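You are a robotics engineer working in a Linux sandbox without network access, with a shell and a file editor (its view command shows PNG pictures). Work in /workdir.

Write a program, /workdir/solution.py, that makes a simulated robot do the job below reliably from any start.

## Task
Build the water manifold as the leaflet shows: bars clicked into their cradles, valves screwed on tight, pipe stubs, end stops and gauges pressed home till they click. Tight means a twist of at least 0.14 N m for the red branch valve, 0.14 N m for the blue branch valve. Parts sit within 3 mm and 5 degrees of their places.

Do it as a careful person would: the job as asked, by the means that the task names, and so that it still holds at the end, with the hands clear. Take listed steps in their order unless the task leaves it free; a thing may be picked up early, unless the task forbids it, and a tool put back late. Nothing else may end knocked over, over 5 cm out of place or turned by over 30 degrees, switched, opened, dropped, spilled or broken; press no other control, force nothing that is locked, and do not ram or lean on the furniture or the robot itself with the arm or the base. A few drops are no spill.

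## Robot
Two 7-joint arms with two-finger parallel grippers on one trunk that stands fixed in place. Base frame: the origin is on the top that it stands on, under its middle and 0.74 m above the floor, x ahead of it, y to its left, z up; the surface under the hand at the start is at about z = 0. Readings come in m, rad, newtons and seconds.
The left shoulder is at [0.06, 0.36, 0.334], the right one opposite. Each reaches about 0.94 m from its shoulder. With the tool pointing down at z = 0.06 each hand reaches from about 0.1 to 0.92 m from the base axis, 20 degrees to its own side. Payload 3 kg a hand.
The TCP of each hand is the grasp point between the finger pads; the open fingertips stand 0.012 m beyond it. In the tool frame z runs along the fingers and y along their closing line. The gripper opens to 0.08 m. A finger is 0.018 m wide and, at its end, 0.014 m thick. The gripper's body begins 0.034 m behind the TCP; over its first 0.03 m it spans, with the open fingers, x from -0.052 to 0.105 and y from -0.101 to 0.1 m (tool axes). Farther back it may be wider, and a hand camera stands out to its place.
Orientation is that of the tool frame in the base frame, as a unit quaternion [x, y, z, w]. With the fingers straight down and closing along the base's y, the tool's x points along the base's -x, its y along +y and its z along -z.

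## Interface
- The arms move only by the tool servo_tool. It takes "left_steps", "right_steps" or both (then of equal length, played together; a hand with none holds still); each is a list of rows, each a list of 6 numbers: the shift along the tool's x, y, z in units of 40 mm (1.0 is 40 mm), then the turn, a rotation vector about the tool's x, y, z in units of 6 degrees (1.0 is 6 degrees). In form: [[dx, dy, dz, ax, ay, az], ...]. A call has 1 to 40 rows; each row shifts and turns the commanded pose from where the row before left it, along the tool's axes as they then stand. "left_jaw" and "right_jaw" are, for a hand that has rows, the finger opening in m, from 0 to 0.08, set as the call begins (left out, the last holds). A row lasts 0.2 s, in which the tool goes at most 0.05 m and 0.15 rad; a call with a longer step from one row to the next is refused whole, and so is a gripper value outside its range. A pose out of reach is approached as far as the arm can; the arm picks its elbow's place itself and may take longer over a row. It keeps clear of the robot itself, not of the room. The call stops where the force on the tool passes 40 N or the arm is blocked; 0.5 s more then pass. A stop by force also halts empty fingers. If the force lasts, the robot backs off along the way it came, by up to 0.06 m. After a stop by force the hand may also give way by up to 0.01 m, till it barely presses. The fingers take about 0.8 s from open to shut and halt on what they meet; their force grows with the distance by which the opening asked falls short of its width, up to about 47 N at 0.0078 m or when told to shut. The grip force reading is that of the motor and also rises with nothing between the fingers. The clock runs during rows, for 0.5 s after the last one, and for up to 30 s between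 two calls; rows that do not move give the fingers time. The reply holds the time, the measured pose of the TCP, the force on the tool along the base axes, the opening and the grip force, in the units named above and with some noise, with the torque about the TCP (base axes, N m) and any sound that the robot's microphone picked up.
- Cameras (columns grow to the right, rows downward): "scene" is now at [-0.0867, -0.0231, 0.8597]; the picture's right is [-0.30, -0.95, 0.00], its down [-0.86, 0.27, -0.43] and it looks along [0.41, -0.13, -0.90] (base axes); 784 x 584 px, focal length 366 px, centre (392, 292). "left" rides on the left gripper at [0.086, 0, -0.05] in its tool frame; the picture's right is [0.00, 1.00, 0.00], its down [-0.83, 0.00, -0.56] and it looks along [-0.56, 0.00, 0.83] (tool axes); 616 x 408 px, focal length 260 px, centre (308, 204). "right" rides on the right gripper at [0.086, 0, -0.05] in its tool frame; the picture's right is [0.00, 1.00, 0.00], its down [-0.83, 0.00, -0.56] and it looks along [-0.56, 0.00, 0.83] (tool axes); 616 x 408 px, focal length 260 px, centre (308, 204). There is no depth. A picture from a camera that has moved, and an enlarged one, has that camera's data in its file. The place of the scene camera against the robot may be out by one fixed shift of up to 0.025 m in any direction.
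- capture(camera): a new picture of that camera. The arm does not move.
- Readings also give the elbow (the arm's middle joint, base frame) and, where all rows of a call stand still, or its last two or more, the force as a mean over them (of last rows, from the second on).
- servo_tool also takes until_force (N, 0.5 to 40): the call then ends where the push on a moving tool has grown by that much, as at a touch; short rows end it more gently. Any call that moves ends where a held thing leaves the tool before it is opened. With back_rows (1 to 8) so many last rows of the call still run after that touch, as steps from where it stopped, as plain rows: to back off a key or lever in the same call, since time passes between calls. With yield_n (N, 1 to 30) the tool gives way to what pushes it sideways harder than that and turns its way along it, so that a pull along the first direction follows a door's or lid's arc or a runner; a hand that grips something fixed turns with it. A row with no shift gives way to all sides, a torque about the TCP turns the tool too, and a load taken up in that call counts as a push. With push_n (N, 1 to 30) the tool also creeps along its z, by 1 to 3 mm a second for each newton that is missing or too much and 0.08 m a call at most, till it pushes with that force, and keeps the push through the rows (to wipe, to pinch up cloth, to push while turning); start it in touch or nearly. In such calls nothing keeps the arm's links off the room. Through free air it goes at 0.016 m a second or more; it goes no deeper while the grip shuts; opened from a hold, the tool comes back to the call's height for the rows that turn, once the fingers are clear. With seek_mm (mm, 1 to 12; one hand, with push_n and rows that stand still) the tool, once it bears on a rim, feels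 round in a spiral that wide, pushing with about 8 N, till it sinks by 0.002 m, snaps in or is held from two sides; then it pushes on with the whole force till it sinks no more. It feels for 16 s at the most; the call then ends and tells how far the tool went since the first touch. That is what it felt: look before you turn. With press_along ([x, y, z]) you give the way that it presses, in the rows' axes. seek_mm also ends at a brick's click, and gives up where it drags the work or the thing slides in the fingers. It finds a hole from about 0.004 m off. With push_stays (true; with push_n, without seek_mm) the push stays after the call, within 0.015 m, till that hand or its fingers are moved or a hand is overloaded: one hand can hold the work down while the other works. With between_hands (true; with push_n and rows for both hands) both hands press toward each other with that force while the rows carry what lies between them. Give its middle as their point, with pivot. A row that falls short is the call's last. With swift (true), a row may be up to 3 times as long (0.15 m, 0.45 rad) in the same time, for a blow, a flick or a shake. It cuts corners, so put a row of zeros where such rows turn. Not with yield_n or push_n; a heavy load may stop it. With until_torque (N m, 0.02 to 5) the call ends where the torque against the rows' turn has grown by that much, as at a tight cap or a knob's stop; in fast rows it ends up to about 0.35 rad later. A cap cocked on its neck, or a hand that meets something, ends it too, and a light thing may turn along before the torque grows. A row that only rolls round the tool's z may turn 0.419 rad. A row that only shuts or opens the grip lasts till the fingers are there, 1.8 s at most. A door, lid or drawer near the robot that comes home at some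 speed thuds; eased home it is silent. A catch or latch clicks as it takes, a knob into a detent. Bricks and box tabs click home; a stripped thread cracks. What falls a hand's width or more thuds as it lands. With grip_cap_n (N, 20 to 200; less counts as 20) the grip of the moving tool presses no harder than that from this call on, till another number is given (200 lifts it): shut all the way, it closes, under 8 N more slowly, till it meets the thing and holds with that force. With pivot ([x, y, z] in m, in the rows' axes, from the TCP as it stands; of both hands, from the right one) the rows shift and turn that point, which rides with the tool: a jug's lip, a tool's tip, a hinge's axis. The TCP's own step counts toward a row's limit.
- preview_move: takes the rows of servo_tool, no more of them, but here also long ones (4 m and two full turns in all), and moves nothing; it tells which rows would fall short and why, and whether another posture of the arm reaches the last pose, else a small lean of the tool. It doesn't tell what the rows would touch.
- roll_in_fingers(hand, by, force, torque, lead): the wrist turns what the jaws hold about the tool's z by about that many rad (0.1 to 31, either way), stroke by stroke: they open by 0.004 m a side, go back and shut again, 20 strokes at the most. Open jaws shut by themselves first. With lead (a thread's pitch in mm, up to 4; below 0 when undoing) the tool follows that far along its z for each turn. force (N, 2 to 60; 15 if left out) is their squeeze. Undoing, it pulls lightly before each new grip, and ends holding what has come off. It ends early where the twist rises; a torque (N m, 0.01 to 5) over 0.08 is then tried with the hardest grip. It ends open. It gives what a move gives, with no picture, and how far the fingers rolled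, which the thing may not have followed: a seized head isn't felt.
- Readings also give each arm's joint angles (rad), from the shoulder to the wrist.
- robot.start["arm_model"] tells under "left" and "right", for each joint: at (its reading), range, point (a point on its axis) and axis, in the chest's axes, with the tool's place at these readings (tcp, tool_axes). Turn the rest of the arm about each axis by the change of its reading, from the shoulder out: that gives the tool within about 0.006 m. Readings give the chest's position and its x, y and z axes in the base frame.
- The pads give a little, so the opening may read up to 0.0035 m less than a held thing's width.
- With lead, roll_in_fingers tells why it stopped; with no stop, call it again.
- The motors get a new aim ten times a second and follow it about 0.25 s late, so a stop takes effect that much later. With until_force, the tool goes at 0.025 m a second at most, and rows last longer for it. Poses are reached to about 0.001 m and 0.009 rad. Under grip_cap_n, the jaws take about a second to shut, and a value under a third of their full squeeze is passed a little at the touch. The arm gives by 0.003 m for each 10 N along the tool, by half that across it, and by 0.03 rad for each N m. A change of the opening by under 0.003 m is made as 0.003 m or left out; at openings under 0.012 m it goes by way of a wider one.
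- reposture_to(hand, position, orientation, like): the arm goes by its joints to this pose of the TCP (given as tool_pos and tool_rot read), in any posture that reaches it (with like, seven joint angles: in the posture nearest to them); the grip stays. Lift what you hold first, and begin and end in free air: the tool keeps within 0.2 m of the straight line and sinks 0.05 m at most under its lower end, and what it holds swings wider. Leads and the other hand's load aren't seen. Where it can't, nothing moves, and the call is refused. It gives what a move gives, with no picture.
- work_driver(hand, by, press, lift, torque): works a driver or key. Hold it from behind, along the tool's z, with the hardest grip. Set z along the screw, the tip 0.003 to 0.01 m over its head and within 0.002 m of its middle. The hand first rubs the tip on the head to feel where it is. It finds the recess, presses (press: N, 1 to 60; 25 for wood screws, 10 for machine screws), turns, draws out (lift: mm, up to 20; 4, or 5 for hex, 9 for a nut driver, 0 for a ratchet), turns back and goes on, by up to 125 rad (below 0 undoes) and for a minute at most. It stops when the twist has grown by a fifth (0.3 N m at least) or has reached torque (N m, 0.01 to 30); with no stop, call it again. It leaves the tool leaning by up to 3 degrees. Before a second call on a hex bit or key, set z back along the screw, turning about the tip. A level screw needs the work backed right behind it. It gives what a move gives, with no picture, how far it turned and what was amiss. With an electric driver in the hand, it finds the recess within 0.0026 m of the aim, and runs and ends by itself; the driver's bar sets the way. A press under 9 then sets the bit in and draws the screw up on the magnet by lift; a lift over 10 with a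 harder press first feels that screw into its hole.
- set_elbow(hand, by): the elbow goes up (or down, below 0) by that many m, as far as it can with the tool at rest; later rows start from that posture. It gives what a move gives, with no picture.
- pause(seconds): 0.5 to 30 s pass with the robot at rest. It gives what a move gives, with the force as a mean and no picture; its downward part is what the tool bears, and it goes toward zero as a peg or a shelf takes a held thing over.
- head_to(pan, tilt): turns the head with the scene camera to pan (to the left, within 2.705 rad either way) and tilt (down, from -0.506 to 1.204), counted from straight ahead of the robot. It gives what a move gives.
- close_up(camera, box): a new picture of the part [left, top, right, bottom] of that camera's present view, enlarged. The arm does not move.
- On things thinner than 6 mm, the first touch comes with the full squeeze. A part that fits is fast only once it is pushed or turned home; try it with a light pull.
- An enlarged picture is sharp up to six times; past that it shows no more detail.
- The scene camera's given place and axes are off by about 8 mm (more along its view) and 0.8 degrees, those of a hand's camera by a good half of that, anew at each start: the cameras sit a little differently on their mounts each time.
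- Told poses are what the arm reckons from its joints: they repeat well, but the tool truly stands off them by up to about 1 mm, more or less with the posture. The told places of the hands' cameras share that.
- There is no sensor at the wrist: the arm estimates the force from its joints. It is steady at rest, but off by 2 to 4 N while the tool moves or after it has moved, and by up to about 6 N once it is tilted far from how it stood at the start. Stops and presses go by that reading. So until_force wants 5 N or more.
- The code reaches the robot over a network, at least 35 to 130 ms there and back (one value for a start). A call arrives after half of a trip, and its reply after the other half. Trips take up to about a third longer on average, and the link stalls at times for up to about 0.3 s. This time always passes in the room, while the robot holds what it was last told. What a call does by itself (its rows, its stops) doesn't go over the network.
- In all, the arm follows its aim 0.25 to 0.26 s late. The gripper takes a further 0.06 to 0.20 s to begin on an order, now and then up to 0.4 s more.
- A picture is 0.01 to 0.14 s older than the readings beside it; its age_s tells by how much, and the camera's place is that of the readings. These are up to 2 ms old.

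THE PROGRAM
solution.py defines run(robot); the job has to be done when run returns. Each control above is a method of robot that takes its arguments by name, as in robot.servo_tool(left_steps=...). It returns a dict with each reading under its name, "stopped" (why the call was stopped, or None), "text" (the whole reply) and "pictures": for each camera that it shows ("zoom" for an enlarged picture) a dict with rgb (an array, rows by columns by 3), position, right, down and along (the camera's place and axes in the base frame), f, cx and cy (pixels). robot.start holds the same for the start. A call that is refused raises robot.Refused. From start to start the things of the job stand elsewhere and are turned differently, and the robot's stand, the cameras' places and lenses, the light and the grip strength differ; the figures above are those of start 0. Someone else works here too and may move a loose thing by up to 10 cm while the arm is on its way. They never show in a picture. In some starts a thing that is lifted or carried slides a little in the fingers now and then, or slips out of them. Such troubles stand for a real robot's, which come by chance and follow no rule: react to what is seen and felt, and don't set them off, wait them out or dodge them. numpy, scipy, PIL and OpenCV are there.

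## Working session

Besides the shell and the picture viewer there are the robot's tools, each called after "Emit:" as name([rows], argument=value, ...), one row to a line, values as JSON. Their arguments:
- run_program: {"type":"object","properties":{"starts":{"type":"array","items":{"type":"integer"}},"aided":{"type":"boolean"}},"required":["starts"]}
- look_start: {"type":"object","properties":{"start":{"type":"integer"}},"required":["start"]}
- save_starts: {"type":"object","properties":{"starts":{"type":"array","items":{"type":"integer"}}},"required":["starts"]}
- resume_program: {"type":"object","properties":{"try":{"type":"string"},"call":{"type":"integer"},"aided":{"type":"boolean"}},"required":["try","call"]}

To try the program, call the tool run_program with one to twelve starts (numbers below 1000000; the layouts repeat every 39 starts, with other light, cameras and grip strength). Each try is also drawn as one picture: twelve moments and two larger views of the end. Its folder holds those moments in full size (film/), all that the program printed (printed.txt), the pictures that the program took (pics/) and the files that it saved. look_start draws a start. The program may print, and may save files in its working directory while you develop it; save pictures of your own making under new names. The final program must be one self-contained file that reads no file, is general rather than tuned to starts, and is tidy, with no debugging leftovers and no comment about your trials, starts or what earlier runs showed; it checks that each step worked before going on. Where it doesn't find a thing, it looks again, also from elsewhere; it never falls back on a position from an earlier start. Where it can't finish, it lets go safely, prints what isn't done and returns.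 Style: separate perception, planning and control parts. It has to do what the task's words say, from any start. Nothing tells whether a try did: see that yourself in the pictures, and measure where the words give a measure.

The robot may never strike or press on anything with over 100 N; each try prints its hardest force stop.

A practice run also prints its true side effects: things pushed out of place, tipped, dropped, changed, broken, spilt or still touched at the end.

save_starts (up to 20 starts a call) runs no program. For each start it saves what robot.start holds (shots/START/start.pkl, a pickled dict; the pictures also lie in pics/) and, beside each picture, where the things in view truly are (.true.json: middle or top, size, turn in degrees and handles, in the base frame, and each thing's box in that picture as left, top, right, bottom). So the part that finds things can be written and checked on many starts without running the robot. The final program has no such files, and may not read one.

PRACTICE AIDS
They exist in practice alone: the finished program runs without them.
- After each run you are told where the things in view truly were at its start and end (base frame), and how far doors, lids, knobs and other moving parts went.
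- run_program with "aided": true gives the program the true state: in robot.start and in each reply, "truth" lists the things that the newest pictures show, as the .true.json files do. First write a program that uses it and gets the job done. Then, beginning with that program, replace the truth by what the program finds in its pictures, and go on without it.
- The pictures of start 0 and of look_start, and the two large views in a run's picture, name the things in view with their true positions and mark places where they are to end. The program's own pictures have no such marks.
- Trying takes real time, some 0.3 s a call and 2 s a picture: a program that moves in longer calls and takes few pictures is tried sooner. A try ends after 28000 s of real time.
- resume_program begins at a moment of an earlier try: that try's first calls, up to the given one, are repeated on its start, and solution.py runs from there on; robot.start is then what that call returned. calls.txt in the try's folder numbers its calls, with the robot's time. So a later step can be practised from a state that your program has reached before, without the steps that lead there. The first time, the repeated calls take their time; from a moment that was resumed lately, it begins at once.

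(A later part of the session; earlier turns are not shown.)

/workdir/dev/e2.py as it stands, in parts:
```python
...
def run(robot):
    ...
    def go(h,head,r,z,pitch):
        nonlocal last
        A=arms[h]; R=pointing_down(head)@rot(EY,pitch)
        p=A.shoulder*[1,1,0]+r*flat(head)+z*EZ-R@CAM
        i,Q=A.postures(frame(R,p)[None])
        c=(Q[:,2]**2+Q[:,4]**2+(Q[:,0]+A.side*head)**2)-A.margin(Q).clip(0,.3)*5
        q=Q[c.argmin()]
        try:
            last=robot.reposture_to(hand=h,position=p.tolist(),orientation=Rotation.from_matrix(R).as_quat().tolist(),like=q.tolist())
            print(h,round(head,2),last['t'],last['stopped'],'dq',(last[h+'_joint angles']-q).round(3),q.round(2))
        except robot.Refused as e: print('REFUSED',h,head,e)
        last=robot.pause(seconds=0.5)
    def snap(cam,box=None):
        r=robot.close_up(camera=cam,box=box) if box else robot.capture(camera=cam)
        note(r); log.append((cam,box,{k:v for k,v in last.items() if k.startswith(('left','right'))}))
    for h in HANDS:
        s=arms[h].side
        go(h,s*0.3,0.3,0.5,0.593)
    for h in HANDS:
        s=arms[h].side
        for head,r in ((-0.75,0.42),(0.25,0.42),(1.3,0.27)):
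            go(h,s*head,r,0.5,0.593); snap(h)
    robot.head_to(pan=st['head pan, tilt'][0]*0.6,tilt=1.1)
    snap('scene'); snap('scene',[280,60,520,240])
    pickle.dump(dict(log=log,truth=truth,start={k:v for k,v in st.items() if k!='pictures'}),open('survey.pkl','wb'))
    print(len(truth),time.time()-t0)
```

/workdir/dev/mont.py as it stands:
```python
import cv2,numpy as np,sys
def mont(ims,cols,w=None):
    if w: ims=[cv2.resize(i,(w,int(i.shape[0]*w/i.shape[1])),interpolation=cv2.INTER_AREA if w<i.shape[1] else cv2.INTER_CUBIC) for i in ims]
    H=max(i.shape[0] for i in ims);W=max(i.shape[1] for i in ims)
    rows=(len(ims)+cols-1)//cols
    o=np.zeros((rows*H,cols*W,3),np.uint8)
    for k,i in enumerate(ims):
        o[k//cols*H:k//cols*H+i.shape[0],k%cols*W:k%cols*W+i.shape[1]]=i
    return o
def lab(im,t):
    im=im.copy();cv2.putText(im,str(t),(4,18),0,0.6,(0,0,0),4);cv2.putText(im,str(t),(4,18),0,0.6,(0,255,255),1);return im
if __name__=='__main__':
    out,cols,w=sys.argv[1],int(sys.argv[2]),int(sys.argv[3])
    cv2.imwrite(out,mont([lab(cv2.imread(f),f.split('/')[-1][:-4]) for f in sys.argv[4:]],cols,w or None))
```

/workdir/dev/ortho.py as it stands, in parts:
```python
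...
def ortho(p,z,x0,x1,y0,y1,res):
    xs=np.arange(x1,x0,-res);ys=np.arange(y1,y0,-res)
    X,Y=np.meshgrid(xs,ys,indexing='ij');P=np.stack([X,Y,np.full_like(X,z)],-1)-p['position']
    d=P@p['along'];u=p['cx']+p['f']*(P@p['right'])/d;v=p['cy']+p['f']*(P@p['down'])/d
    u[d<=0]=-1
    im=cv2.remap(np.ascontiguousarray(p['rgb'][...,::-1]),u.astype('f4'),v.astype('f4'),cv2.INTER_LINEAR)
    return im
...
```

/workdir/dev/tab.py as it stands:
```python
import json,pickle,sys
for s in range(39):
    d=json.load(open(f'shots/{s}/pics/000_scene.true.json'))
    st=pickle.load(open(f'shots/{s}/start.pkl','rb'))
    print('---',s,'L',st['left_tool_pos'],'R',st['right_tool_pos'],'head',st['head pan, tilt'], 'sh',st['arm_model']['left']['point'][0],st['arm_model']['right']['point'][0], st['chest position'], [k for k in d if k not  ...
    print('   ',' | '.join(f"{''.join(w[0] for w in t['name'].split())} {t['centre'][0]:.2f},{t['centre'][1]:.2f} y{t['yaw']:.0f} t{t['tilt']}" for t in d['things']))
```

View /workdir/v/a.png

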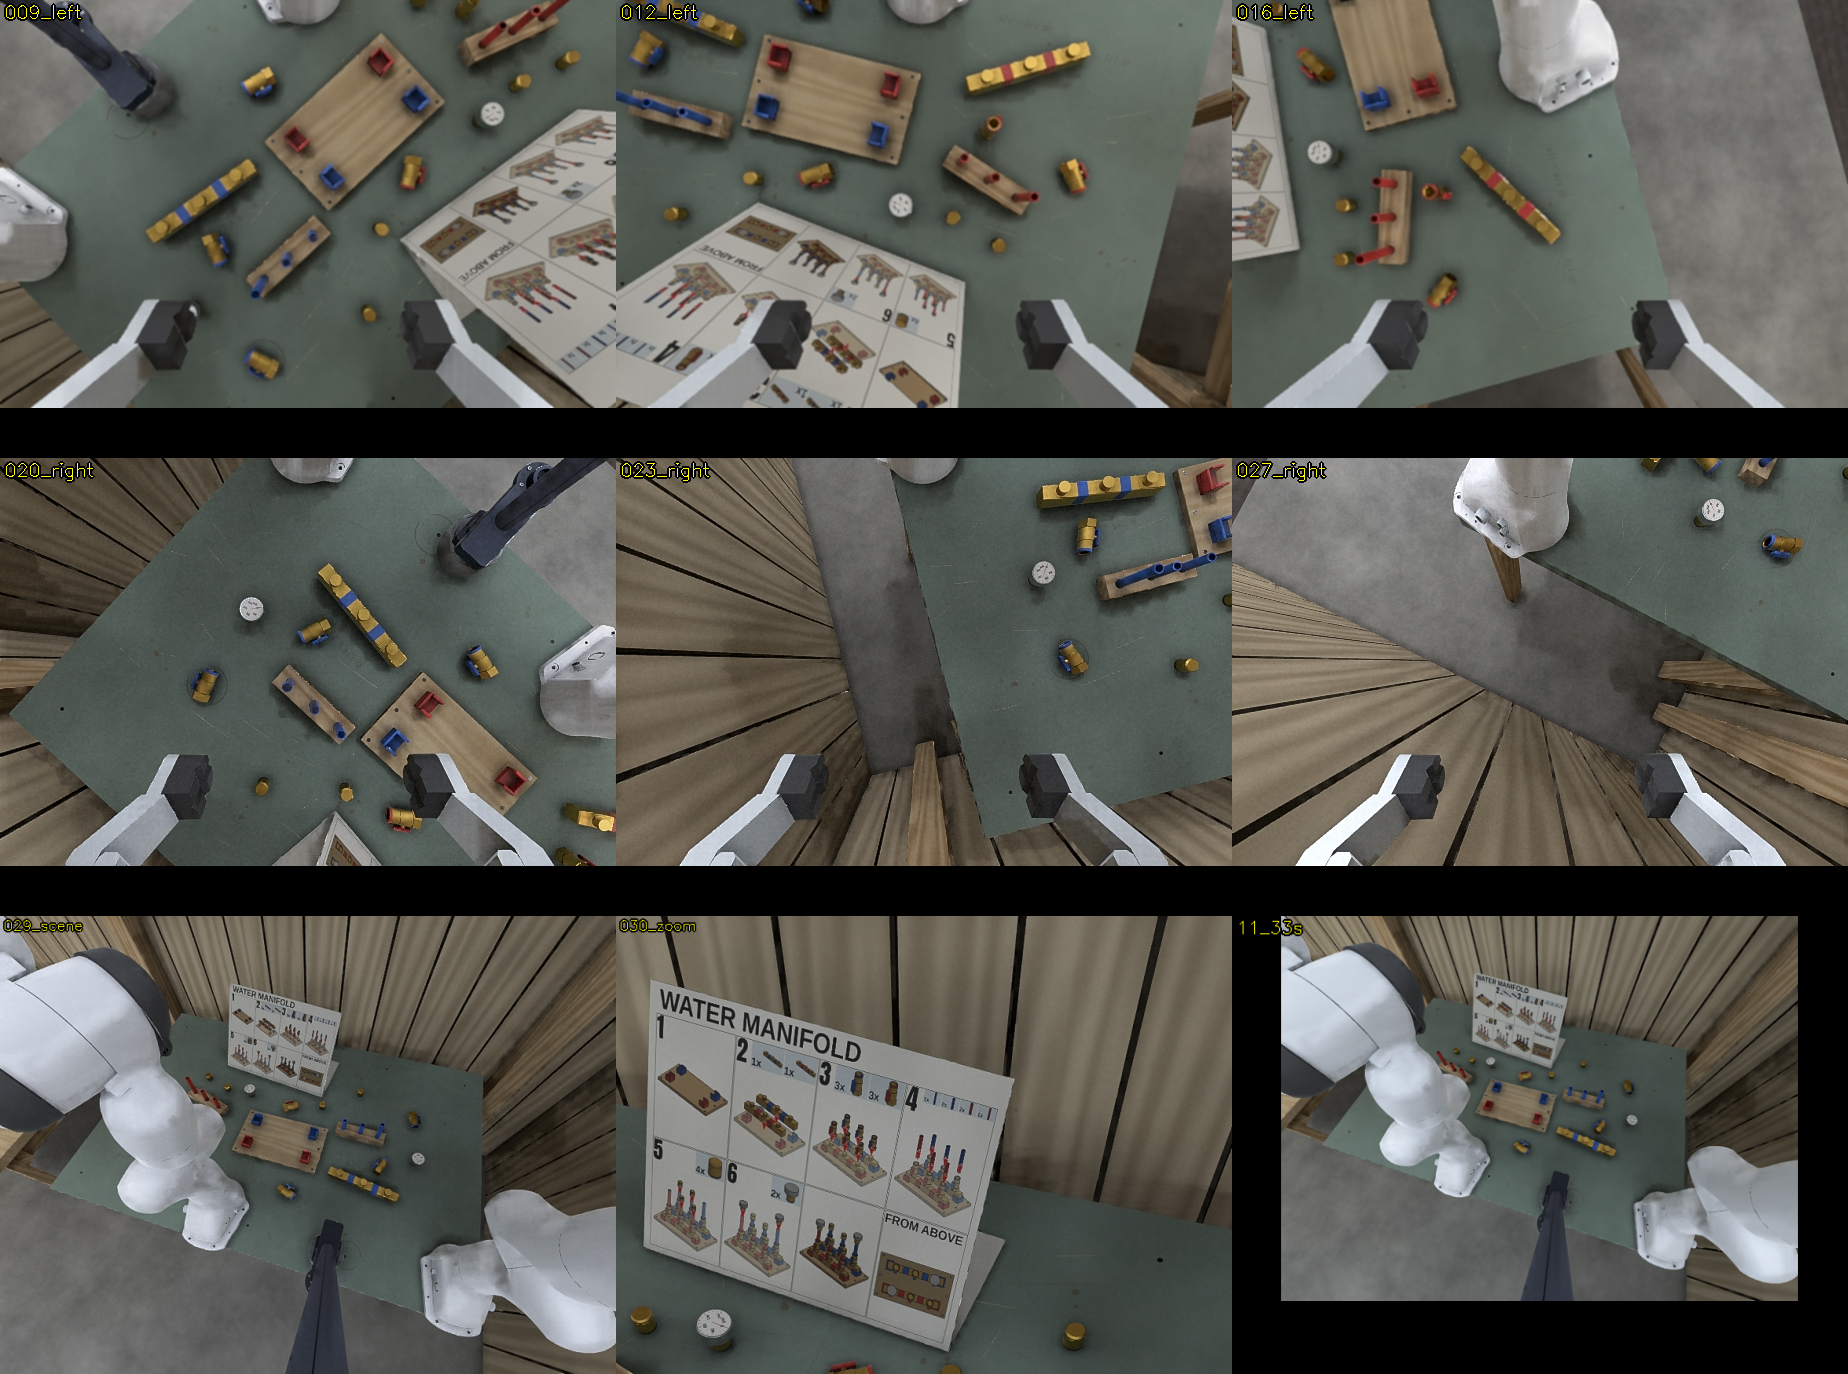

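```bash
cd /workdir && python3 - <<'EOF'
s=open('dev/e2.py').read()
s=s.replace("            go(h,s*head,r,0.5,0.593); snap(h)\n","""            if head>1 and s*st['head pan, tilt'][0]<-0.1: head,r=0.6,0.3
            go(h,s*head,r,0.5,0.593); snap(h); snap(h,[124,30,492,274])
""").replace("print(h,round(head,2),last['t'],last['stopped'],'dq',(last[h+'_joint angles']-q).round(3),q.round(2))","last['stopped'] and print(last['stopped'])")
open('dev/e2.py','w').write(s)
EOF
cat src/00_head.py src/40_kin.py dev/e2.py > solution.py; df -h /workdir
```

```text
Filesystem      Size  Used Avail Use% Mounted on
/dev/vda        252G  1.6G   80G   2% /
```

Emit:
run_program(starts=[0,1,2,3,4,5,6,7,8,9,10,11])

```text
start 0: the program ran to its end; ended at 32 s after 31 calls; force stops 0; side effects: none; picture: runs/008_start0/film.png
truly, at the start (base frame, m): hot manifold bar middle [0.15, 0.171, 0.02], turned -107.0 degrees; red branch valve middle [0.371, 0.022, 0.014], turned -170.0 degrees; long red pipe stub middle [0.374, 0.219, 0.055], turned -76.0 degrees; pressure gauge middle [0.522, -0.159, 0.02], turned -81.0 degrees; red branch valve middle [0.259, 0.068, 0.029], turned -90.0 degrees; short red pipe stub middle [0.388, 0.16, 0.04], turned -76.0 degrees; end stop middle [0.476, 0.183, 0.013], turned -71.0 degrees; red branch valve middle [0.334, 0.294, 0.014], turned -5.0 degrees; short red pipe stub middle [0.402, 0.102, 0.04], turned -76.0 degrees; end stop middle [0.592, 0.208, 0.013], turned -99.0 degrees; cold manifold bar middle [0.302, -0.477, 0.02], turned -72.0 degrees; blue branch valve middle [0.143, -0.232, 0.014], turned -10.0 degrees; short blue pipe stub middle [0.423, -0.42, 0.04], turned -92.0 degrees; end stop middle [0.498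, -0.392, 0.013], turned -95.0 degrees; blue branch valve middle [0.587, -0.538, 0.014], turned 129.0 degrees; short blue pipe stub middle [0.422, -0.48, 0.04], turned -92.0 degrees
truly, at the end (base frame, m): hot manifold bar middle [0.15, 0.171, 0.02], turned -107.0 degrees; red branch valve middle [0.371, 0.022, 0.014], turned -170.0 degrees; long red pipe stub middle [0.374, 0.219, 0.055], turned -76.0 degrees; pressure gauge middle [0.522, -0.159, 0.02], turned -81.0 degrees; red branch valve middle [0.259, 0.068, 0.029], turned -90.0 degrees; short red pipe stub middle [0.388, 0.16, 0.04], turned -76.0 degrees; end stop middle [0.476, 0.183, 0.013], turned -71.0 degrees; red branch valve middle [0.334, 0.294, 0.014], turned -5.0 degrees; short red pipe stub middle [0.402, 0.102, 0.04], turned -76.0 degrees; end stop middle [0.592, 0.208, 0.013], turned -99.0 degrees; cold manifold bar middle [0.302, -0.477, 0.02], turned -72.0 degrees; blue branch valve middle [0.143, -0.232, 0.014], turned -10.0 degrees; short blue pipe stub middle [0.423, -0.42, 0.04], turned -92.0 degrees; end stop middle [0.498, -0.392, 0.013], turned -95.0 degrees; blue branch valve middle [0.587, -0.538, 0.014], turned 129.0 degrees; short blue pipe stub middle [0.422, -0.48, 0.04], turned -92.0 degrees
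0 26.796654224395752

start 1: the program ran to its end; ended at 35 s after 31 calls; force stops 0; side effects: none; picture: runs/008_start1/film.png
truly, at the start (base frame, m): hot manifold bar middle [0.201, 0.101, 0.02], turned -70.0 degrees; red branch valve middle [0.451, -0.119, 0.014], turned -170.0 degrees; long red pipe stub middle [0.417, 0.123, 0.055], turned -88.0 degrees; pressure gauge middle [0.473, -0.224, 0.02], turned -148.0 degrees; red branch valve middle [0.332, 0.077, 0.029], turned -80.0 degrees; short red pipe stub middle [0.419, 0.063, 0.04], turned -88.0 degrees; end stop middle [0.53, 0.004, 0.013], turned -111.0 degrees; red branch valve middle [0.686, 0.063, 0.014], turned 63.0 degrees; short red pipe stub middle [0.421, 0.003, 0.04], turned -88.0 degrees; end stop middle [0.53, 0.146, 0.013], turned -115.0 degrees; cold manifold bar middle [0.111, -0.482, 0.014], turned -173.0 degrees; blue branch valve middle [0.439, -0.374, 0.014], turned 72.0 degrees; short blue pipe stub middle [0.34, -0.445, 0.04], turned -97.0 degrees; end stop middle [0.436, -0.455, 0.013], turned -71.0 degrees; blue branch valve middle [0.478, -0.615, 0.014], turned 142.0 degrees; short blue pipe stub middle [0.333, -0.504, 0.04], turned -97.0 degrees
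truly, at the end (base frame, m): hot manifold bar middle [0.201, 0.101, 0.02], turned -70.0 degrees; red branch valve middle [0.451, -0.119, 0.014], turned -170.0 degrees; long red pipe stub middle [0.417, 0.123, 0.055], turned -88.0 degrees; pressure gauge middle [0.473, -0.224, 0.02], turned -148.0 degrees; red branch valve middle [0.332, 0.077, 0.029], turned -80.0 degrees; short red pipe stub middle [0.419, 0.063, 0.04], turned -88.0 degrees; end stop middle [0.53, 0.004, 0.013], turned -111.0 degrees; red branch valve middle [0.686, 0.063, 0.014], turned 63.0 degrees; short red pipe stub middle [0.421, 0.003, 0.04], turned -88.0 degrees; end stop middle [0.53, 0.146, 0.013], turned -115.0 degrees; cold manifold bar middle [0.111, -0.482, 0.014], turned -173.0 degrees; blue branch valve middle [0.439, -0.374, 0.014], turned 72.0 degrees; short blue pipe stub middle [0.34, -0.445, 0.04], turned -97.0 degrees; end stop middle [0.436, -0.455, 0.013], turned -71.0 degrees; blue branch valve middle [0.478, -0.615, 0.014], turned 142.0 degrees; short blue pipe stub middle [0.333, -0.504, 0.04], turned -97.0 degrees
0 28.257522344589233

start 2: the program ran to its end; ended at 33 s after 31 calls; force stops 0; side effects: none; picture: runs/008_start2/film.png
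truly, at the start (base frame, m): hot manifold bar middle [0.168, 0.195, 0.02], turned -89.0 degrees; red branch valve middle [0.156, -0.076, 0.014], turned 15.0 degrees; long red pipe stub middle [0.374, 0.237, 0.055], turned -85.0 degrees; pressure gauge middle [0.472, -0.025, 0.02], turned -126.0 degrees; red branch valve middle [0.255, 0.134, 0.029], turned -68.0 degrees; short red pipe stub middle [0.379, 0.177, 0.04], turned -85.0 degrees; end stop middle [0.454, 0.154, 0.013], turned -61.0 degrees; red branch valve middle [0.185, 0.371, 0.014], turned 91.0 degrees; short red pipe stub middle [0.384, 0.117, 0.04], turned -85.0 degrees; end stop middle [0.477, 0.335, 0.013], turned -83.0 degrees; cold manifold bar middle [0.189, -0.413, 0.014], turned 73.0 degrees; blue branch valve middle [0.472, -0.181, 0.014], turned -88.0 degrees; short blue pipe stub middle [0.396, -0.309, 0.04], turned -98.0 degrees; end stop middle [0.458, -0.243, 0.013], turned -75.0 degrees; blue branch valve middle [0.302, -0.42, 0.014], turned 99.0 degrees; short blue pipe stub middle [0.387, -0.368, 0.04], turned -98.0 degrees
truly, at the end (base frame, m): hot manifold bar middle [0.168, 0.195, 0.02], turned -89.0 degrees; red branch valve middle [0.156, -0.076, 0.014], turned 15.0 degrees; long red pipe stub middle [0.374, 0.237, 0.055], turned -85.0 degrees; pressure gauge middle [0.472, -0.025, 0.02], turned -126.0 degrees; red branch valve middle [0.255, 0.134, 0.029], turned -68.0 degrees; short red pipe stub middle [0.379, 0.177, 0.04], turned -85.0 degrees; end stop middle [0.454, 0.154, 0.013], turned -61.0 degrees; red branch valve middle [0.185, 0.371, 0.014], turned 91.0 degrees; short red pipe stub middle [0.384, 0.117, 0.04], turned -85.0 degrees; end stop middle [0.477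, 0.335, 0.013], turned -83.0 degrees; cold manifold bar middle [0.189, -0.413, 0.014], turned 73.0 degrees; blue branch valve middle [0.472, -0.181, 0.014], turned -88.0 degrees; short blue pipe stub middle [0.396, -0.309, 0.04], turned -98.0 degrees; end stop middle [0.458, -0.243, 0.013], turned -75.0 degrees; blue branch valve middle [0.302, -0.42, 0.014], turned 99.0 degrees; short blue pipe stub middle [0.387, -0.368, 0.04], turned -98.0 degrees
0 28.49863028526306

start 3: the program ran to its end; ended at 32 s after 31 calls; force stops 0; side effects: none; picture: runs/008_start3/film.png
truly, at the start (base frame, m): hot manifold bar middle [0.238, 0.089, 0.02], turned -93.0 degrees; red branch valve middle [0.071, -0.112, 0.014], turned -44.0 degrees; long red pipe stub middle [0.396, 0.157, 0.055], turned -87.0 degrees; pressure gauge middle [0.295, -0.083, 0.02], turned -146.0 degrees; red branch valve middle [0.321, 0.014, 0.014], turned 107.0 degrees; short red pipe stub middle [0.399, 0.098, 0.04], turned -87.0 degrees; end stop middle [0.549, 0.063, 0.013], turned -84.0 degrees; red branch valve middle [0.411, 0.242, 0.014], turned 167.0 degrees; short red pipe stub middle [0.402, 0.038, 0.04], turned -87.0 degrees; end stop middle [0.477, 0.087, 0.013], turned -94.0 degrees; cold manifold bar middle [0.138, -0.609, 0.014], turned 131.0 degrees; blue branch valve middle [0.375, -0.423, 0.014], turned -8.0 degrees; short blue pipe stub middle [0.393, -0.547, 0.04], turned -96.0 degrees; end stop middle [0.48, -0.503, 0.013], turned -59.0 degrees; blue branch valve middle [0.624, -0.517, 0.014], turned 65.0 degrees; short blue pipe stub middle [0.387, -0.607, 0.04], turned -96.0 degrees
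truly, at the end (base frame, m): hot manifold bar middle [0.238, 0.089, 0.02], turned -93.0 degrees; red branch valve middle [0.071, -0.112, 0.014], turned -44.0 degrees; long red pipe stub middle [0.396, 0.157, 0.055], turned -87.0 degrees; pressure gauge middle [0.295, -0.083, 0.02], turned -146.0 degrees; red branch valve middle [0.321, 0.014, 0.014], turned 107.0 degrees; short red pipe stub middle [0.399, 0.098, 0.04], turned -87.0 degrees; end stop middle [0.549, 0.063, 0.013], turned -84.0 degrees; red branch valve middle [0.411, 0.242, 0.014], turned 167.0 degrees; short red pipe stub middle [0.402, 0.038, 0.04], turned -87.0 degrees; end stop middle [0.477, 0.087, 0.013], turned -94.0 degrees; cold manifold bar middle [0.138, -0.609, 0.014], turned 131.0 degrees; blue branch valve middle [0.375, -0.423, 0.014], turned -8.0 degrees; short blue pipe stub middle [0.393, -0.547, 0.04], turned -96.0 degrees; end stop middle [0.48, -0.503, 0.013], turned -59.0 degrees; blue branch valve middle [0.624, -0.517, 0.014], turned 65.0 degrees; short blue pipe stub middle [0.387, -0.607, 0.04], turned -96.0 degrees
0 27.112433195114136

start 4: the program ran to its end; ended at 37 s after 31 calls; force stops 0; side effects: none; picture: runs/008_start4/film.png
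truly, at the start (base frame, m): red branch valve middle [0.494, 0.451, 0.014], turned 111.0 degrees; long red pipe stub middle [0.424, 0.597, 0.055], turned -90.0 degrees; pressure gauge middle [0.507, 0.298, 0.02], turned 169.0 degrees; red branch valve middle [0.302, 0.515, 0.029], turned -51.0 degrees; short red pipe stub middle [0.424, 0.537, 0.04], turned -90.0 degrees; end stop middle [0.365, 0.617, 0.013], turned -82.0 degrees; red branch valve middle [0.64, 0.615, 0.014], turned -70.0 degrees; short red pipe stub middle [0.424, 0.477, 0.04], turned -90.0 degrees; end stop middle [0.406, 0.685, 0.013], turned -73.0 degrees; cold manifold bar middle [0.154, -0.105, 0.014], turned 93.0 degrees; blue branch valve middle [0.186, 0.091, 0.014], turned 174.0 degrees; short blue pipe stub middle [0.382, -0.02, 0.04], turned -87.0 degrees; end stop middle [0.389, 0.064, 0.013], turned -103.0 degrees; blue branch valve middle [0.452, -0.235, 0.014], turned -72.0 degrees; short blue pipe stub middle [0.384, -0.08, 0.04], turned -87.0 degrees; end stop middle [0.477, -0.07, 0.013], turned -117.0 degrees
truly, at the end (base frame, m): hot manifold bar middle [0.132, 0.554, 0.02], turned -79.0 degrees; red branch valve middle [0.494, 0.451, 0.014], turned 111.0 degrees; long red pipe stub middle [0.424, 0.597, 0.055], turned -90.0 degrees; pressure gauge middle [0.507, 0.298, 0.02], turned 169.0 degrees; red branch valve middle [0.302, 0.515, 0.029], turned -51.0 degrees; short red pipe stub middle [0.424, 0.537, 0.04], turned -90.0 degrees; end stop middle [0.365, 0.617, 0.013], turned -82.0 degrees; red branch valve middle [0.64, 0.615, 0.014], turned -70.0 degrees; short red pipe stub middle [0.424, 0.477, 0.04], turned -90.0 degrees; end stop middle [0.406, 0.685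, 0.013], turned -73.0 degrees; cold manifold bar middle [0.154, -0.105, 0.014], turned 93.0 degrees; blue branch valve middle [0.186, 0.091, 0.014], turned 174.0 degrees; short blue pipe stub middle [0.382, -0.02, 0.04], turned -87.0 degrees; end stop middle [0.389, 0.064, 0.013], turned -103.0 degrees; blue branch valve middle [0.452, -0.235, 0.014], turned -72.0 degrees; short blue pipe stub middle [0.384, -0.08, 0.04], turned -87.0 degrees
0 29.814393997192383

start 5: the program ran to its end; ended at 31 s after 31 calls; force stops 0; side effects: none; picture: runs/008_start5/film.png
truly, at the start (base frame, m): hot manifold bar middle [0.195, 0.185, 0.02], turned -107.0 degrees; red branch valve middle [0.191, -0.093, 0.014], turned 34.0 degrees; long red pipe stub middle [0.392, 0.216, 0.055], turned -94.0 degrees; pressure gauge middle [0.511, 0.003, 0.02], turned -68.0 degrees; red branch valve middle [0.285, 0.06, 0.029], turned -77.0 degrees; short red pipe stub middle [0.387, 0.157, 0.04], turned -94.0 degrees; end stop middle [0.449, 0.038, 0.013], turned -81.0 degrees; red branch valve middle [0.583, 0.21, 0.014], turned -37.0 degrees; short red pipe stub middle [0.383, 0.097, 0.04], turned -94.0 degrees; end stop middle [0.441, 0.303, 0.013], turned -69.0 degrees; cold manifold bar middle [0.2, -0.49, 0.014], turned 12.0 degrees; blue branch valve middle [0.256, -0.368, 0.014], turned 155.0 degrees; short blue pipe stub middle [0.388, -0.379, 0.04], turned -89.0 degrees; end stop middle [0.463, -0.402, 0.013], turned -72.0 degrees; blue branch valve middle [0.467, -0.539, 0.014], turned 130.0 degrees; short blue pipe stub middle [0.389, -0.439, 0.04], turned -89.0 degrees
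truly, at the end (base frame, m): hot manifold bar middle [0.195, 0.185, 0.02], turned -107.0 degrees; red branch valve middle [0.191, -0.093, 0.014], turned 34.0 degrees; long red pipe stub middle [0.392, 0.216, 0.055], turned -94.0 degrees; pressure gauge middle [0.511, 0.003, 0.02], turned -68.0 degrees; red branch valve middle [0.285, 0.06, 0.029], turned -77.0 degrees; short red pipe stub middle [0.387, 0.157, 0.04], turned -94.0 degrees; end stop middle [0.449, 0.038, 0.013], turned -81.0 degrees; red branch valve middle [0.583, 0.21, 0.014], turned -37.0 degrees; short red pipe stub middle [0.383, 0.097, 0.04], turned -94.0 degrees; end stop middle [0.441, 0.303, 0.013], turned -69.0 degrees; cold manifold bar middle [0.2, -0.49, 0.014], turned 12.0 degrees; blue branch valve middle [0.256, -0.368, 0.014], turned 155.0 degrees; short blue pipe stub middle [0.388, -0.379, 0.04], turned -89.0 degrees; end stop middle [0.463, -0.402, 0.013], turned -72.0 degrees; blue branch valve middle [0.467, -0.539, 0.014], turned 130.0 degrees; short blue pipe stub middle [0.389, -0.439, 0.04], turned -89.0 degrees
0 26.153610944747925

start 6: the program ran to its end; ended at 33 s after 31 calls; force stops 0; side effects: none; picture: runs/008_start6/film.png
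truly, at the start (base frame, m): hot manifold bar middle [0.117, 0.06, 0.02], turned -77.0 degrees; red branch valve middle [0.471, 0.108, 0.014], turned -38.0 degrees; long red pipe stub middle [0.38, 0.276, 0.055], turned -91.0 degrees; pressure gauge middle [0.321, 0.02, 0.02], turned -147.0 degrees; red branch valve middle [0.271, 0.1, 0.029], turned -57.0 degrees; short red pipe stub middle [0.379, 0.216, 0.04], turned -91.0 degrees; end stop middle [0.478, 0.048, 0.013], turned -93.0 degrees; red branch valve middle [0.277, 0.275, 0.014], turned 106.0 degrees; short red pipe stub middle [0.378, 0.156, 0.04], turned -91.0 degrees; end stop middle [0.479, 0.214, 0.013], turned -55.0 degrees; blue branch valve middle [0.301, -0.327, 0.014], turned 44.0 degrees; short blue pipe stub middle [0.406, -0.373, 0.04], turned -90.0 degrees; end stop middle [0.485, -0.31, 0.013], turned -68.0 degrees; blue branch valve middle [0.633, -0.516, 0.014], turned 87.0 degrees; short blue pipe stub middle [0.406, -0.433, 0.04], turned -90.0 degrees; end stop middle [0.548, -0.412, 0.013], turned -102.0 degrees
truly, at the end (base frame, m): hot manifold bar middle [0.117, 0.06, 0.02], turned -77.0 degrees; red branch valve middle [0.471, 0.108, 0.014], turned -38.0 degrees; long red pipe stub middle [0.38, 0.276, 0.055], turned -91.0 degrees; pressure gauge middle [0.321, 0.02, 0.02], turned -147.0 degrees; red branch valve middle [0.271, 0.1, 0.029], turned -57.0 degrees; short red pipe stub middle [0.379, 0.216, 0.04], turned -91.0 degrees; end stop middle [0.478, 0.048, 0.013], turned -93.0 degrees; red branch valve middle [0.277, 0.275, 0.014], turned 106.0 degrees; short red pipe stub middle [0.378, 0.156, 0.04], turned -91.0 degrees; end stop middle [0.479, 0.214, 0.013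], turned -55.0 degrees; cold manifold bar middle [0.216, -0.504, 0.014], turned 98.0 degrees; blue branch valve middle [0.301, -0.327, 0.014], turned 44.0 degrees; short blue pipe stub middle [0.406, -0.373, 0.04], turned -90.0 degrees; end stop middle [0.485, -0.31, 0.013], turned -68.0 degrees; blue branch valve middle [0.633, -0.516, 0.014], turned 87.0 degrees; short blue pipe stub middle [0.406, -0.433, 0.04], turned -90.0 degrees
0 25.99351930618286

start 7: the program ran to its end; ended at 32 s after 31 calls; force stops 0; side effects: none; picture: runs/008_start7/film.png
truly, at the start (base frame, m): hot manifold bar middle [0.155, 0.073, 0.02], turned -98.0 degrees; red branch valve middle [0.495, -0.049, 0.014], turned 102.0 degrees; long red pipe stub middle [0.382, 0.142, 0.055], turned -76.0 degrees; pressure gauge middle [0.296, -0.023, 0.02], turned 92.0 degrees; red branch valve middle [0.294, 0.067, 0.029], turned -94.0 degrees; short red pipe stub middle [0.396, 0.084, 0.04], turned -76.0 degrees; end stop middle [0.355, -0.066, 0.013], turned -80.0 degrees; red branch valve middle [0.546, 0.087, 0.014], turned -141.0 degrees; short red pipe stub middle [0.41, 0.026, 0.04], turned -76.0 degrees; end stop middle [0.481, 0.181, 0.013], turned -102.0 degrees; cold manifold bar middle [0.098, -0.57, 0.014], turned 133.0 degrees; blue branch valve middle [0.378, -0.435, 0.014], turned 111.0 degrees; short blue pipe stub middle [0.381, -0.516, 0.04], turned -74.0 degrees; end stop middle [0.499, -0.477, 0.013], turned -116.0 degrees; blue branch valve middle [0.277, -0.588, 0.014], turned -5.0 degrees; short blue pipe stub middle [0.398, -0.574, 0.04], turned -74.0 degrees
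truly, at the end (base frame, m): hot manifold bar middle [0.155, 0.073, 0.02], turned -98.0 degrees; red branch valve middle [0.495, -0.049, 0.014], turned 102.0 degrees; long red pipe stub middle [0.382, 0.142, 0.055], turned -76.0 degrees; pressure gauge middle [0.296, -0.023, 0.02], turned 92.0 degrees; red branch valve middle [0.294, 0.067, 0.029], turned -94.0 degrees; short red pipe stub middle [0.396, 0.084, 0.04], turned -76.0 degrees; end stop middle [0.355, -0.066, 0.013], turned -80.0 degrees; red branch valve middle [0.546, 0.087, 0.014], turned -141.0 degrees; short red pipe stub middle [0.41, 0.026, 0.04], turned -76.0 degrees; end stop middle [0.481, 0.181, 0.013], turned -102.0 degrees; cold manifold bar middle [0.098, -0.57, 0.014], turned 133.0 degrees; blue branch valve middle [0.378, -0.435, 0.014], turned 111.0 degrees; short blue pipe stub middle [0.381, -0.516, 0.04], turned -74.0 degrees; end stop middle [0.499, -0.477, 0.013], turned -116.0 degrees; blue branch valve middle [0.277, -0.588, 0.014], turned -5.0 degrees; short blue pipe stub middle [0.398, -0.574, 0.04], turned -74.0 degrees
0 27.202165365219116

start 8: the program ran to its end; ended at 32 s after 31 calls; force stops 0; side effects: none; picture: runs/008_start8/film.png
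truly, at the start (base frame, m): hot manifold bar middle [0.155, 0.055, 0.02], turned -75.0 degrees; red branch valve middle [0.254, -0.038, 0.014], turned 170.0 degrees; long red pipe stub middle [0.416, 0.088, 0.055], turned -90.0 degrees; pressure gauge middle [0.457, -0.171, 0.02], turned -97.0 degrees; red branch valve middle [0.307, 0.056, 0.029], turned -93.0 degrees; short red pipe stub middle [0.416, 0.028, 0.04], turned -90.0 degrees; end stop middle [0.504, 0.041, 0.013], turned -105.0 degrees; red branch valve middle [0.319, 0.142, 0.014], turned -172.0 degrees; short red pipe stub middle [0.415, -0.032, 0.04], turned -90.0 degrees; end stop middle [0.442, 0.171, 0.013], turned -122.0 degrees; cold manifold bar middle [0.108, -0.484, 0.014], turned 177.0 degrees; blue branch valve middle [0.425, -0.38, 0.014], turned -103.0 degrees; short blue pipe stub middle [0.382, -0.503, 0.04], turned -89.0 degrees; end stop middle [0.448, -0.459, 0.013], turned -117.0 degrees; blue branch valve middle [0.696, -0.59, 0.014], turned -49.0 degrees; short blue pipe stub middle [0.383, -0.563, 0.04], turned -89.0 degrees
truly, at the end (base frame, m): hot manifold bar middle [0.155, 0.055, 0.02], turned -75.0 degrees; red branch valve middle [0.254, -0.038, 0.014], turned 170.0 degrees; long red pipe stub middle [0.416, 0.088, 0.055], turned -90.0 degrees; pressure gauge middle [0.457, -0.171, 0.02], turned -97.0 degrees; red branch valve middle [0.307, 0.056, 0.029], turned -93.0 degrees; short red pipe stub middle [0.416, 0.028, 0.04], turned -90.0 degrees; end stop middle [0.504, 0.041, 0.013], turned -105.0 degrees; red branch valve middle [0.319, 0.142, 0.014], turned -172.0 degrees; short red pipe stub middle [0.415, -0.032, 0.04], turned -90.0 degrees; end stop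 middle [0.442, 0.171, 0.013], turned -122.0 degrees; cold manifold bar middle [0.108, -0.484, 0.014], turned 177.0 degrees; blue branch valve middle [0.425, -0.38, 0.014], turned -103.0 degrees; short blue pipe stub middle [0.382, -0.503, 0.04], turned -89.0 degrees; end stop middle [0.448, -0.459, 0.013], turned -117.0 degrees; blue branch valve middle [0.696, -0.59, 0.014], turned -49.0 degrees; short blue pipe stub middle [0.383, -0.563, 0.04], turned -89.0 degrees
0 25.007328510284424

start 9: the program ran to its end; ended at 34 s after 31 calls; force stops 0; side effects: none; picture: runs/008_start9/film.png
truly, at the start (base frame, m): hot manifold bar middle [0.157, -0.034, 0.02], turned -105.0 degrees; red branch valve middle [0.327, -0.078, 0.014], turned -9.0 degrees; long red pipe stub middle [0.397, 0.15, 0.055], turned -91.0 degrees; pressure gauge middle [0.476, -0.256, 0.02], turned 21.0 degrees; red branch valve middle [0.288, 0.1, 0.014], turned -113.0 degrees; short red pipe stub middle [0.396, 0.09, 0.04], turned -91.0 degrees; end stop middle [0.435, -0.054, 0.013], turned -118.0 degrees; red branch valve middle [0.337, 0.275, 0.014], turned -54.0 degrees; short red pipe stub middle [0.396, 0.03, 0.04], turned -91.0 degrees; end stop middle [0.522, 0.009, 0.013], turned -106.0 degrees; blue branch valve middle [0.36, -0.425, 0.014], turned 87.0 degrees; short blue pipe stub middle [0.349, -0.514, 0.04], turned -105.0 degrees; end stop middle [0.427, -0.5, 0.013], turned -60.0 degrees; blue branch valve middle [0.534, -0.636, 0.014], turned -80.0 degrees; short blue pipe stub middle [0.334, -0.572, 0.04], turned -105.0 degrees; end stop middle [0.537, -0.521, 0.013], turned -52.0 degrees
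truly, at the end (base frame, m): hot manifold bar middle [0.157, -0.034, 0.02], turned -105.0 degrees; red branch valve middle [0.327, -0.078, 0.014], turned -9.0 degrees; long red pipe stub middle [0.397, 0.15, 0.055], turned -91.0 degrees; pressure gauge middle [0.476, -0.256, 0.02], turned 21.0 degrees; red branch valve middle [0.288, 0.1, 0.014], turned -113.0 degrees; short red pipe stub middle [0.396, 0.09, 0.04], turned -91.0 degrees; end stop middle [0.435, -0.054, 0.013], turned -118.0 degrees; red branch valve middle [0.337, 0.275, 0.014], turned -54.0 degrees; short red pipe stub middle [0.396, 0.03, 0.04], turned -91.0 degrees; end stop middle [0.522, 0.009, 0.013], turned -106.0 degrees; cold manifold bar middle [0.109, -0.582, 0.014], turned 51.0 degrees; blue branch valve middle [0.36, -0.425, 0.014], turned 87.0 degrees; short blue pipe stub middle [0.349, -0.514, 0.04], turned -105.0 degrees; end stop middle [0.427, -0.5, 0.013], turned -60.0 degrees; blue branch valve middle [0.534, -0.636, 0.014], turned -80.0 degrees; short blue pipe stub middle [0.334, -0.572, 0.04], turned -105.0 degrees
0 25.827959775924683

start 10: the program ran to its end; ended at 33 s after 31 calls; force stops 0; side effects: none; picture: runs/008_start10/film.png
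truly, at the start (base frame, m): hot manifold bar middle [0.223, 0.045, 0.02], turned -90.0 degrees; red branch valve middle [0.153, -0.043, 0.014], turned -18.0 degrees; long red pipe stub middle [0.346, 0.132, 0.055], turned -76.0 degrees; pressure gauge middle [0.287, -0.08, 0.02], turned 170.0 degrees; red branch valve middle [0.392, -0.062, 0.029], turned -112.0 degrees; short red pipe stub middle [0.361, 0.074, 0.04], turned -76.0 degrees; end stop middle [0.463, 0.096, 0.013], turned -51.0 degrees; red branch valve middle [0.542, 0.147, 0.014], turned -34.0 degrees; short red pipe stub middle [0.376, 0.015, 0.04], turned -76.0 degrees; end stop middle [0.449, 0.203, 0.013], turned -110.0 degrees; blue branch valve middle [0.461, -0.355, 0.014], turned -116.0 degrees; short blue pipe stub middle [0.39, -0.518, 0.04], turned -76.0 degrees; end stop middle [0.525, -0.44, 0.013], turned -97.0 degrees; blue branch valve middle [0.578, -0.516, 0.014], turned -171.0 degrees; short blue pipe stub middle [0.404, -0.577, 0.04], turned -76.0 degrees; end stop middle [0.509, -0.547, 0.013], turned -67.0 degrees
truly, at the end (base frame, m): hot manifold bar middle [0.223, 0.045, 0.02], turned -90.0 degrees; red branch valve middle [0.153, -0.043, 0.014], turned -18.0 degrees; long red pipe stub middle [0.346, 0.132, 0.055], turned -76.0 degrees; pressure gauge middle [0.287, -0.08, 0.02], turned 170.0 degrees; red branch valve middle [0.392, -0.062, 0.029], turned -112.0 degrees; short red pipe stub middle [0.361, 0.074, 0.04], turned -76.0 degrees; end stop middle [0.463, 0.096, 0.013], turned -51.0 degrees; red branch valve middle [0.542, 0.147, 0.014], turned -34.0 degrees; short red pipe stub middle [0.376, 0.015, 0.04], turned -76.0 degrees; end stop middle [0.449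, 0.203, 0.013], turned -110.0 degrees; cold manifold bar middle [0.116, -0.517, 0.014], turned 18.0 degrees; blue branch valve middle [0.461, -0.355, 0.014], turned -116.0 degrees; short blue pipe stub middle [0.39, -0.518, 0.04], turned -76.0 degrees; end stop middle [0.525, -0.44, 0.013], turned -97.0 degrees; blue branch valve middle [0.578, -0.516, 0.014], turned -171.0 degrees; short blue pipe stub middle [0.404, -0.577, 0.04], turned -76.0 degrees
0 27.017484188079834

start 11: the program ran to its end; ended at 31 s after 31 calls; force stops 0; side effects: none; picture: runs/008_start11/film.png
truly, at the start (base frame, m): hot manifold bar middle [0.254, 0.151, 0.02], turned -81.0 degrees; red branch valve middle [0.143, -0.018, 0.014], turned -100.0 degrees; long red pipe stub middle [0.389, 0.25, 0.055], turned -92.0 degrees; pressure gauge middle [0.359, 0.036, 0.02], turned 45.0 degrees; red branch valve middle [0.596, 0.173, 0.014], turned 63.0 degrees; short red pipe stub middle [0.387, 0.19, 0.04], turned -92.0 degrees; end stop middle [0.498, 0.115, 0.013], turned -78.0 degrees; red branch valve middle [0.552, 0.317, 0.014], turned 162.0 degrees; short red pipe stub middle [0.386, 0.13, 0.04], turned -92.0 degrees; end stop middle [0.444, 0.191, 0.013], turned -85.0 degrees; cold manifold bar middle [0.166, -0.476, 0.014], turned 16.0 degrees; blue branch valve middle [0.537, -0.213, 0.014], turned -179.0 degrees; short blue pipe stub middle [0.4, -0.428, 0.04], turned -92.0 degrees; end stop middle [0.488, -0.409, 0.013], turned -96.0 degrees; blue branch valve middle [0.311, -0.573, 0.014], turned 177.0 degrees; short blue pipe stub middle [0.397, -0.488, 0.04], turned -92.0 degrees
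truly, at the end (base frame, m): hot manifold bar middle [0.254, 0.151, 0.02], turned -81.0 degrees; red branch valve middle [0.143, -0.018, 0.014], turned -100.0 degrees; long red pipe stub middle [0.389, 0.25, 0.055], turned -92.0 degrees; pressure gauge middle [0.359, 0.036, 0.02], turned 45.0 degrees; red branch valve middle [0.596, 0.173, 0.014], turned 63.0 degrees; short red pipe stub middle [0.387, 0.19, 0.04], turned -92.0 degrees; end stop middle [0.498, 0.115, 0.013], turned -78.0 degrees; red branch valve middle [0.552, 0.317, 0.014], turned 162.0 degrees; short red pipe stub middle [0.386, 0.13, 0.04], turned -92.0 degrees; end stop middle [0.444, 0.191, 0.013], turned -85.0 degrees; cold manifold bar middle [0.166, -0.476, 0.014], turned 16.0 degrees; blue branch valve middle [0.537, -0.213, 0.014], turned -179.0 degrees; short blue pipe stub middle [0.4, -0.428, 0.04], turned -92.0 degrees; end stop middle [0.488, -0.409, 0.013], turned -96.0 degrees; blue branch valve middle [0.311, -0.573, 0.014], turned 177.0 degrees; short blue pipe stub middle [0.397, -0.488, 0.04], turned -92.0 degrees
0 25.017760276794434
```

```bash
cd /workdir; du -sh runs
```

```text
180M	runs
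```

```bash
cd /workdir
python3 -c "
import sys,glob;sys.path.insert(0,'dev')
from mont import *
ims=[]
for s in (1,2,3,5,7,8,9,10,11):
    f=sorted(glob.glob(f'runs/008_start{s}/pics/*_right.png'))[-1]
    ims.append(lab(cv2.imread(f),s))
cv2.imwrite('v/a.png',mont(ims,3))
"
```

```text
(no output)
```

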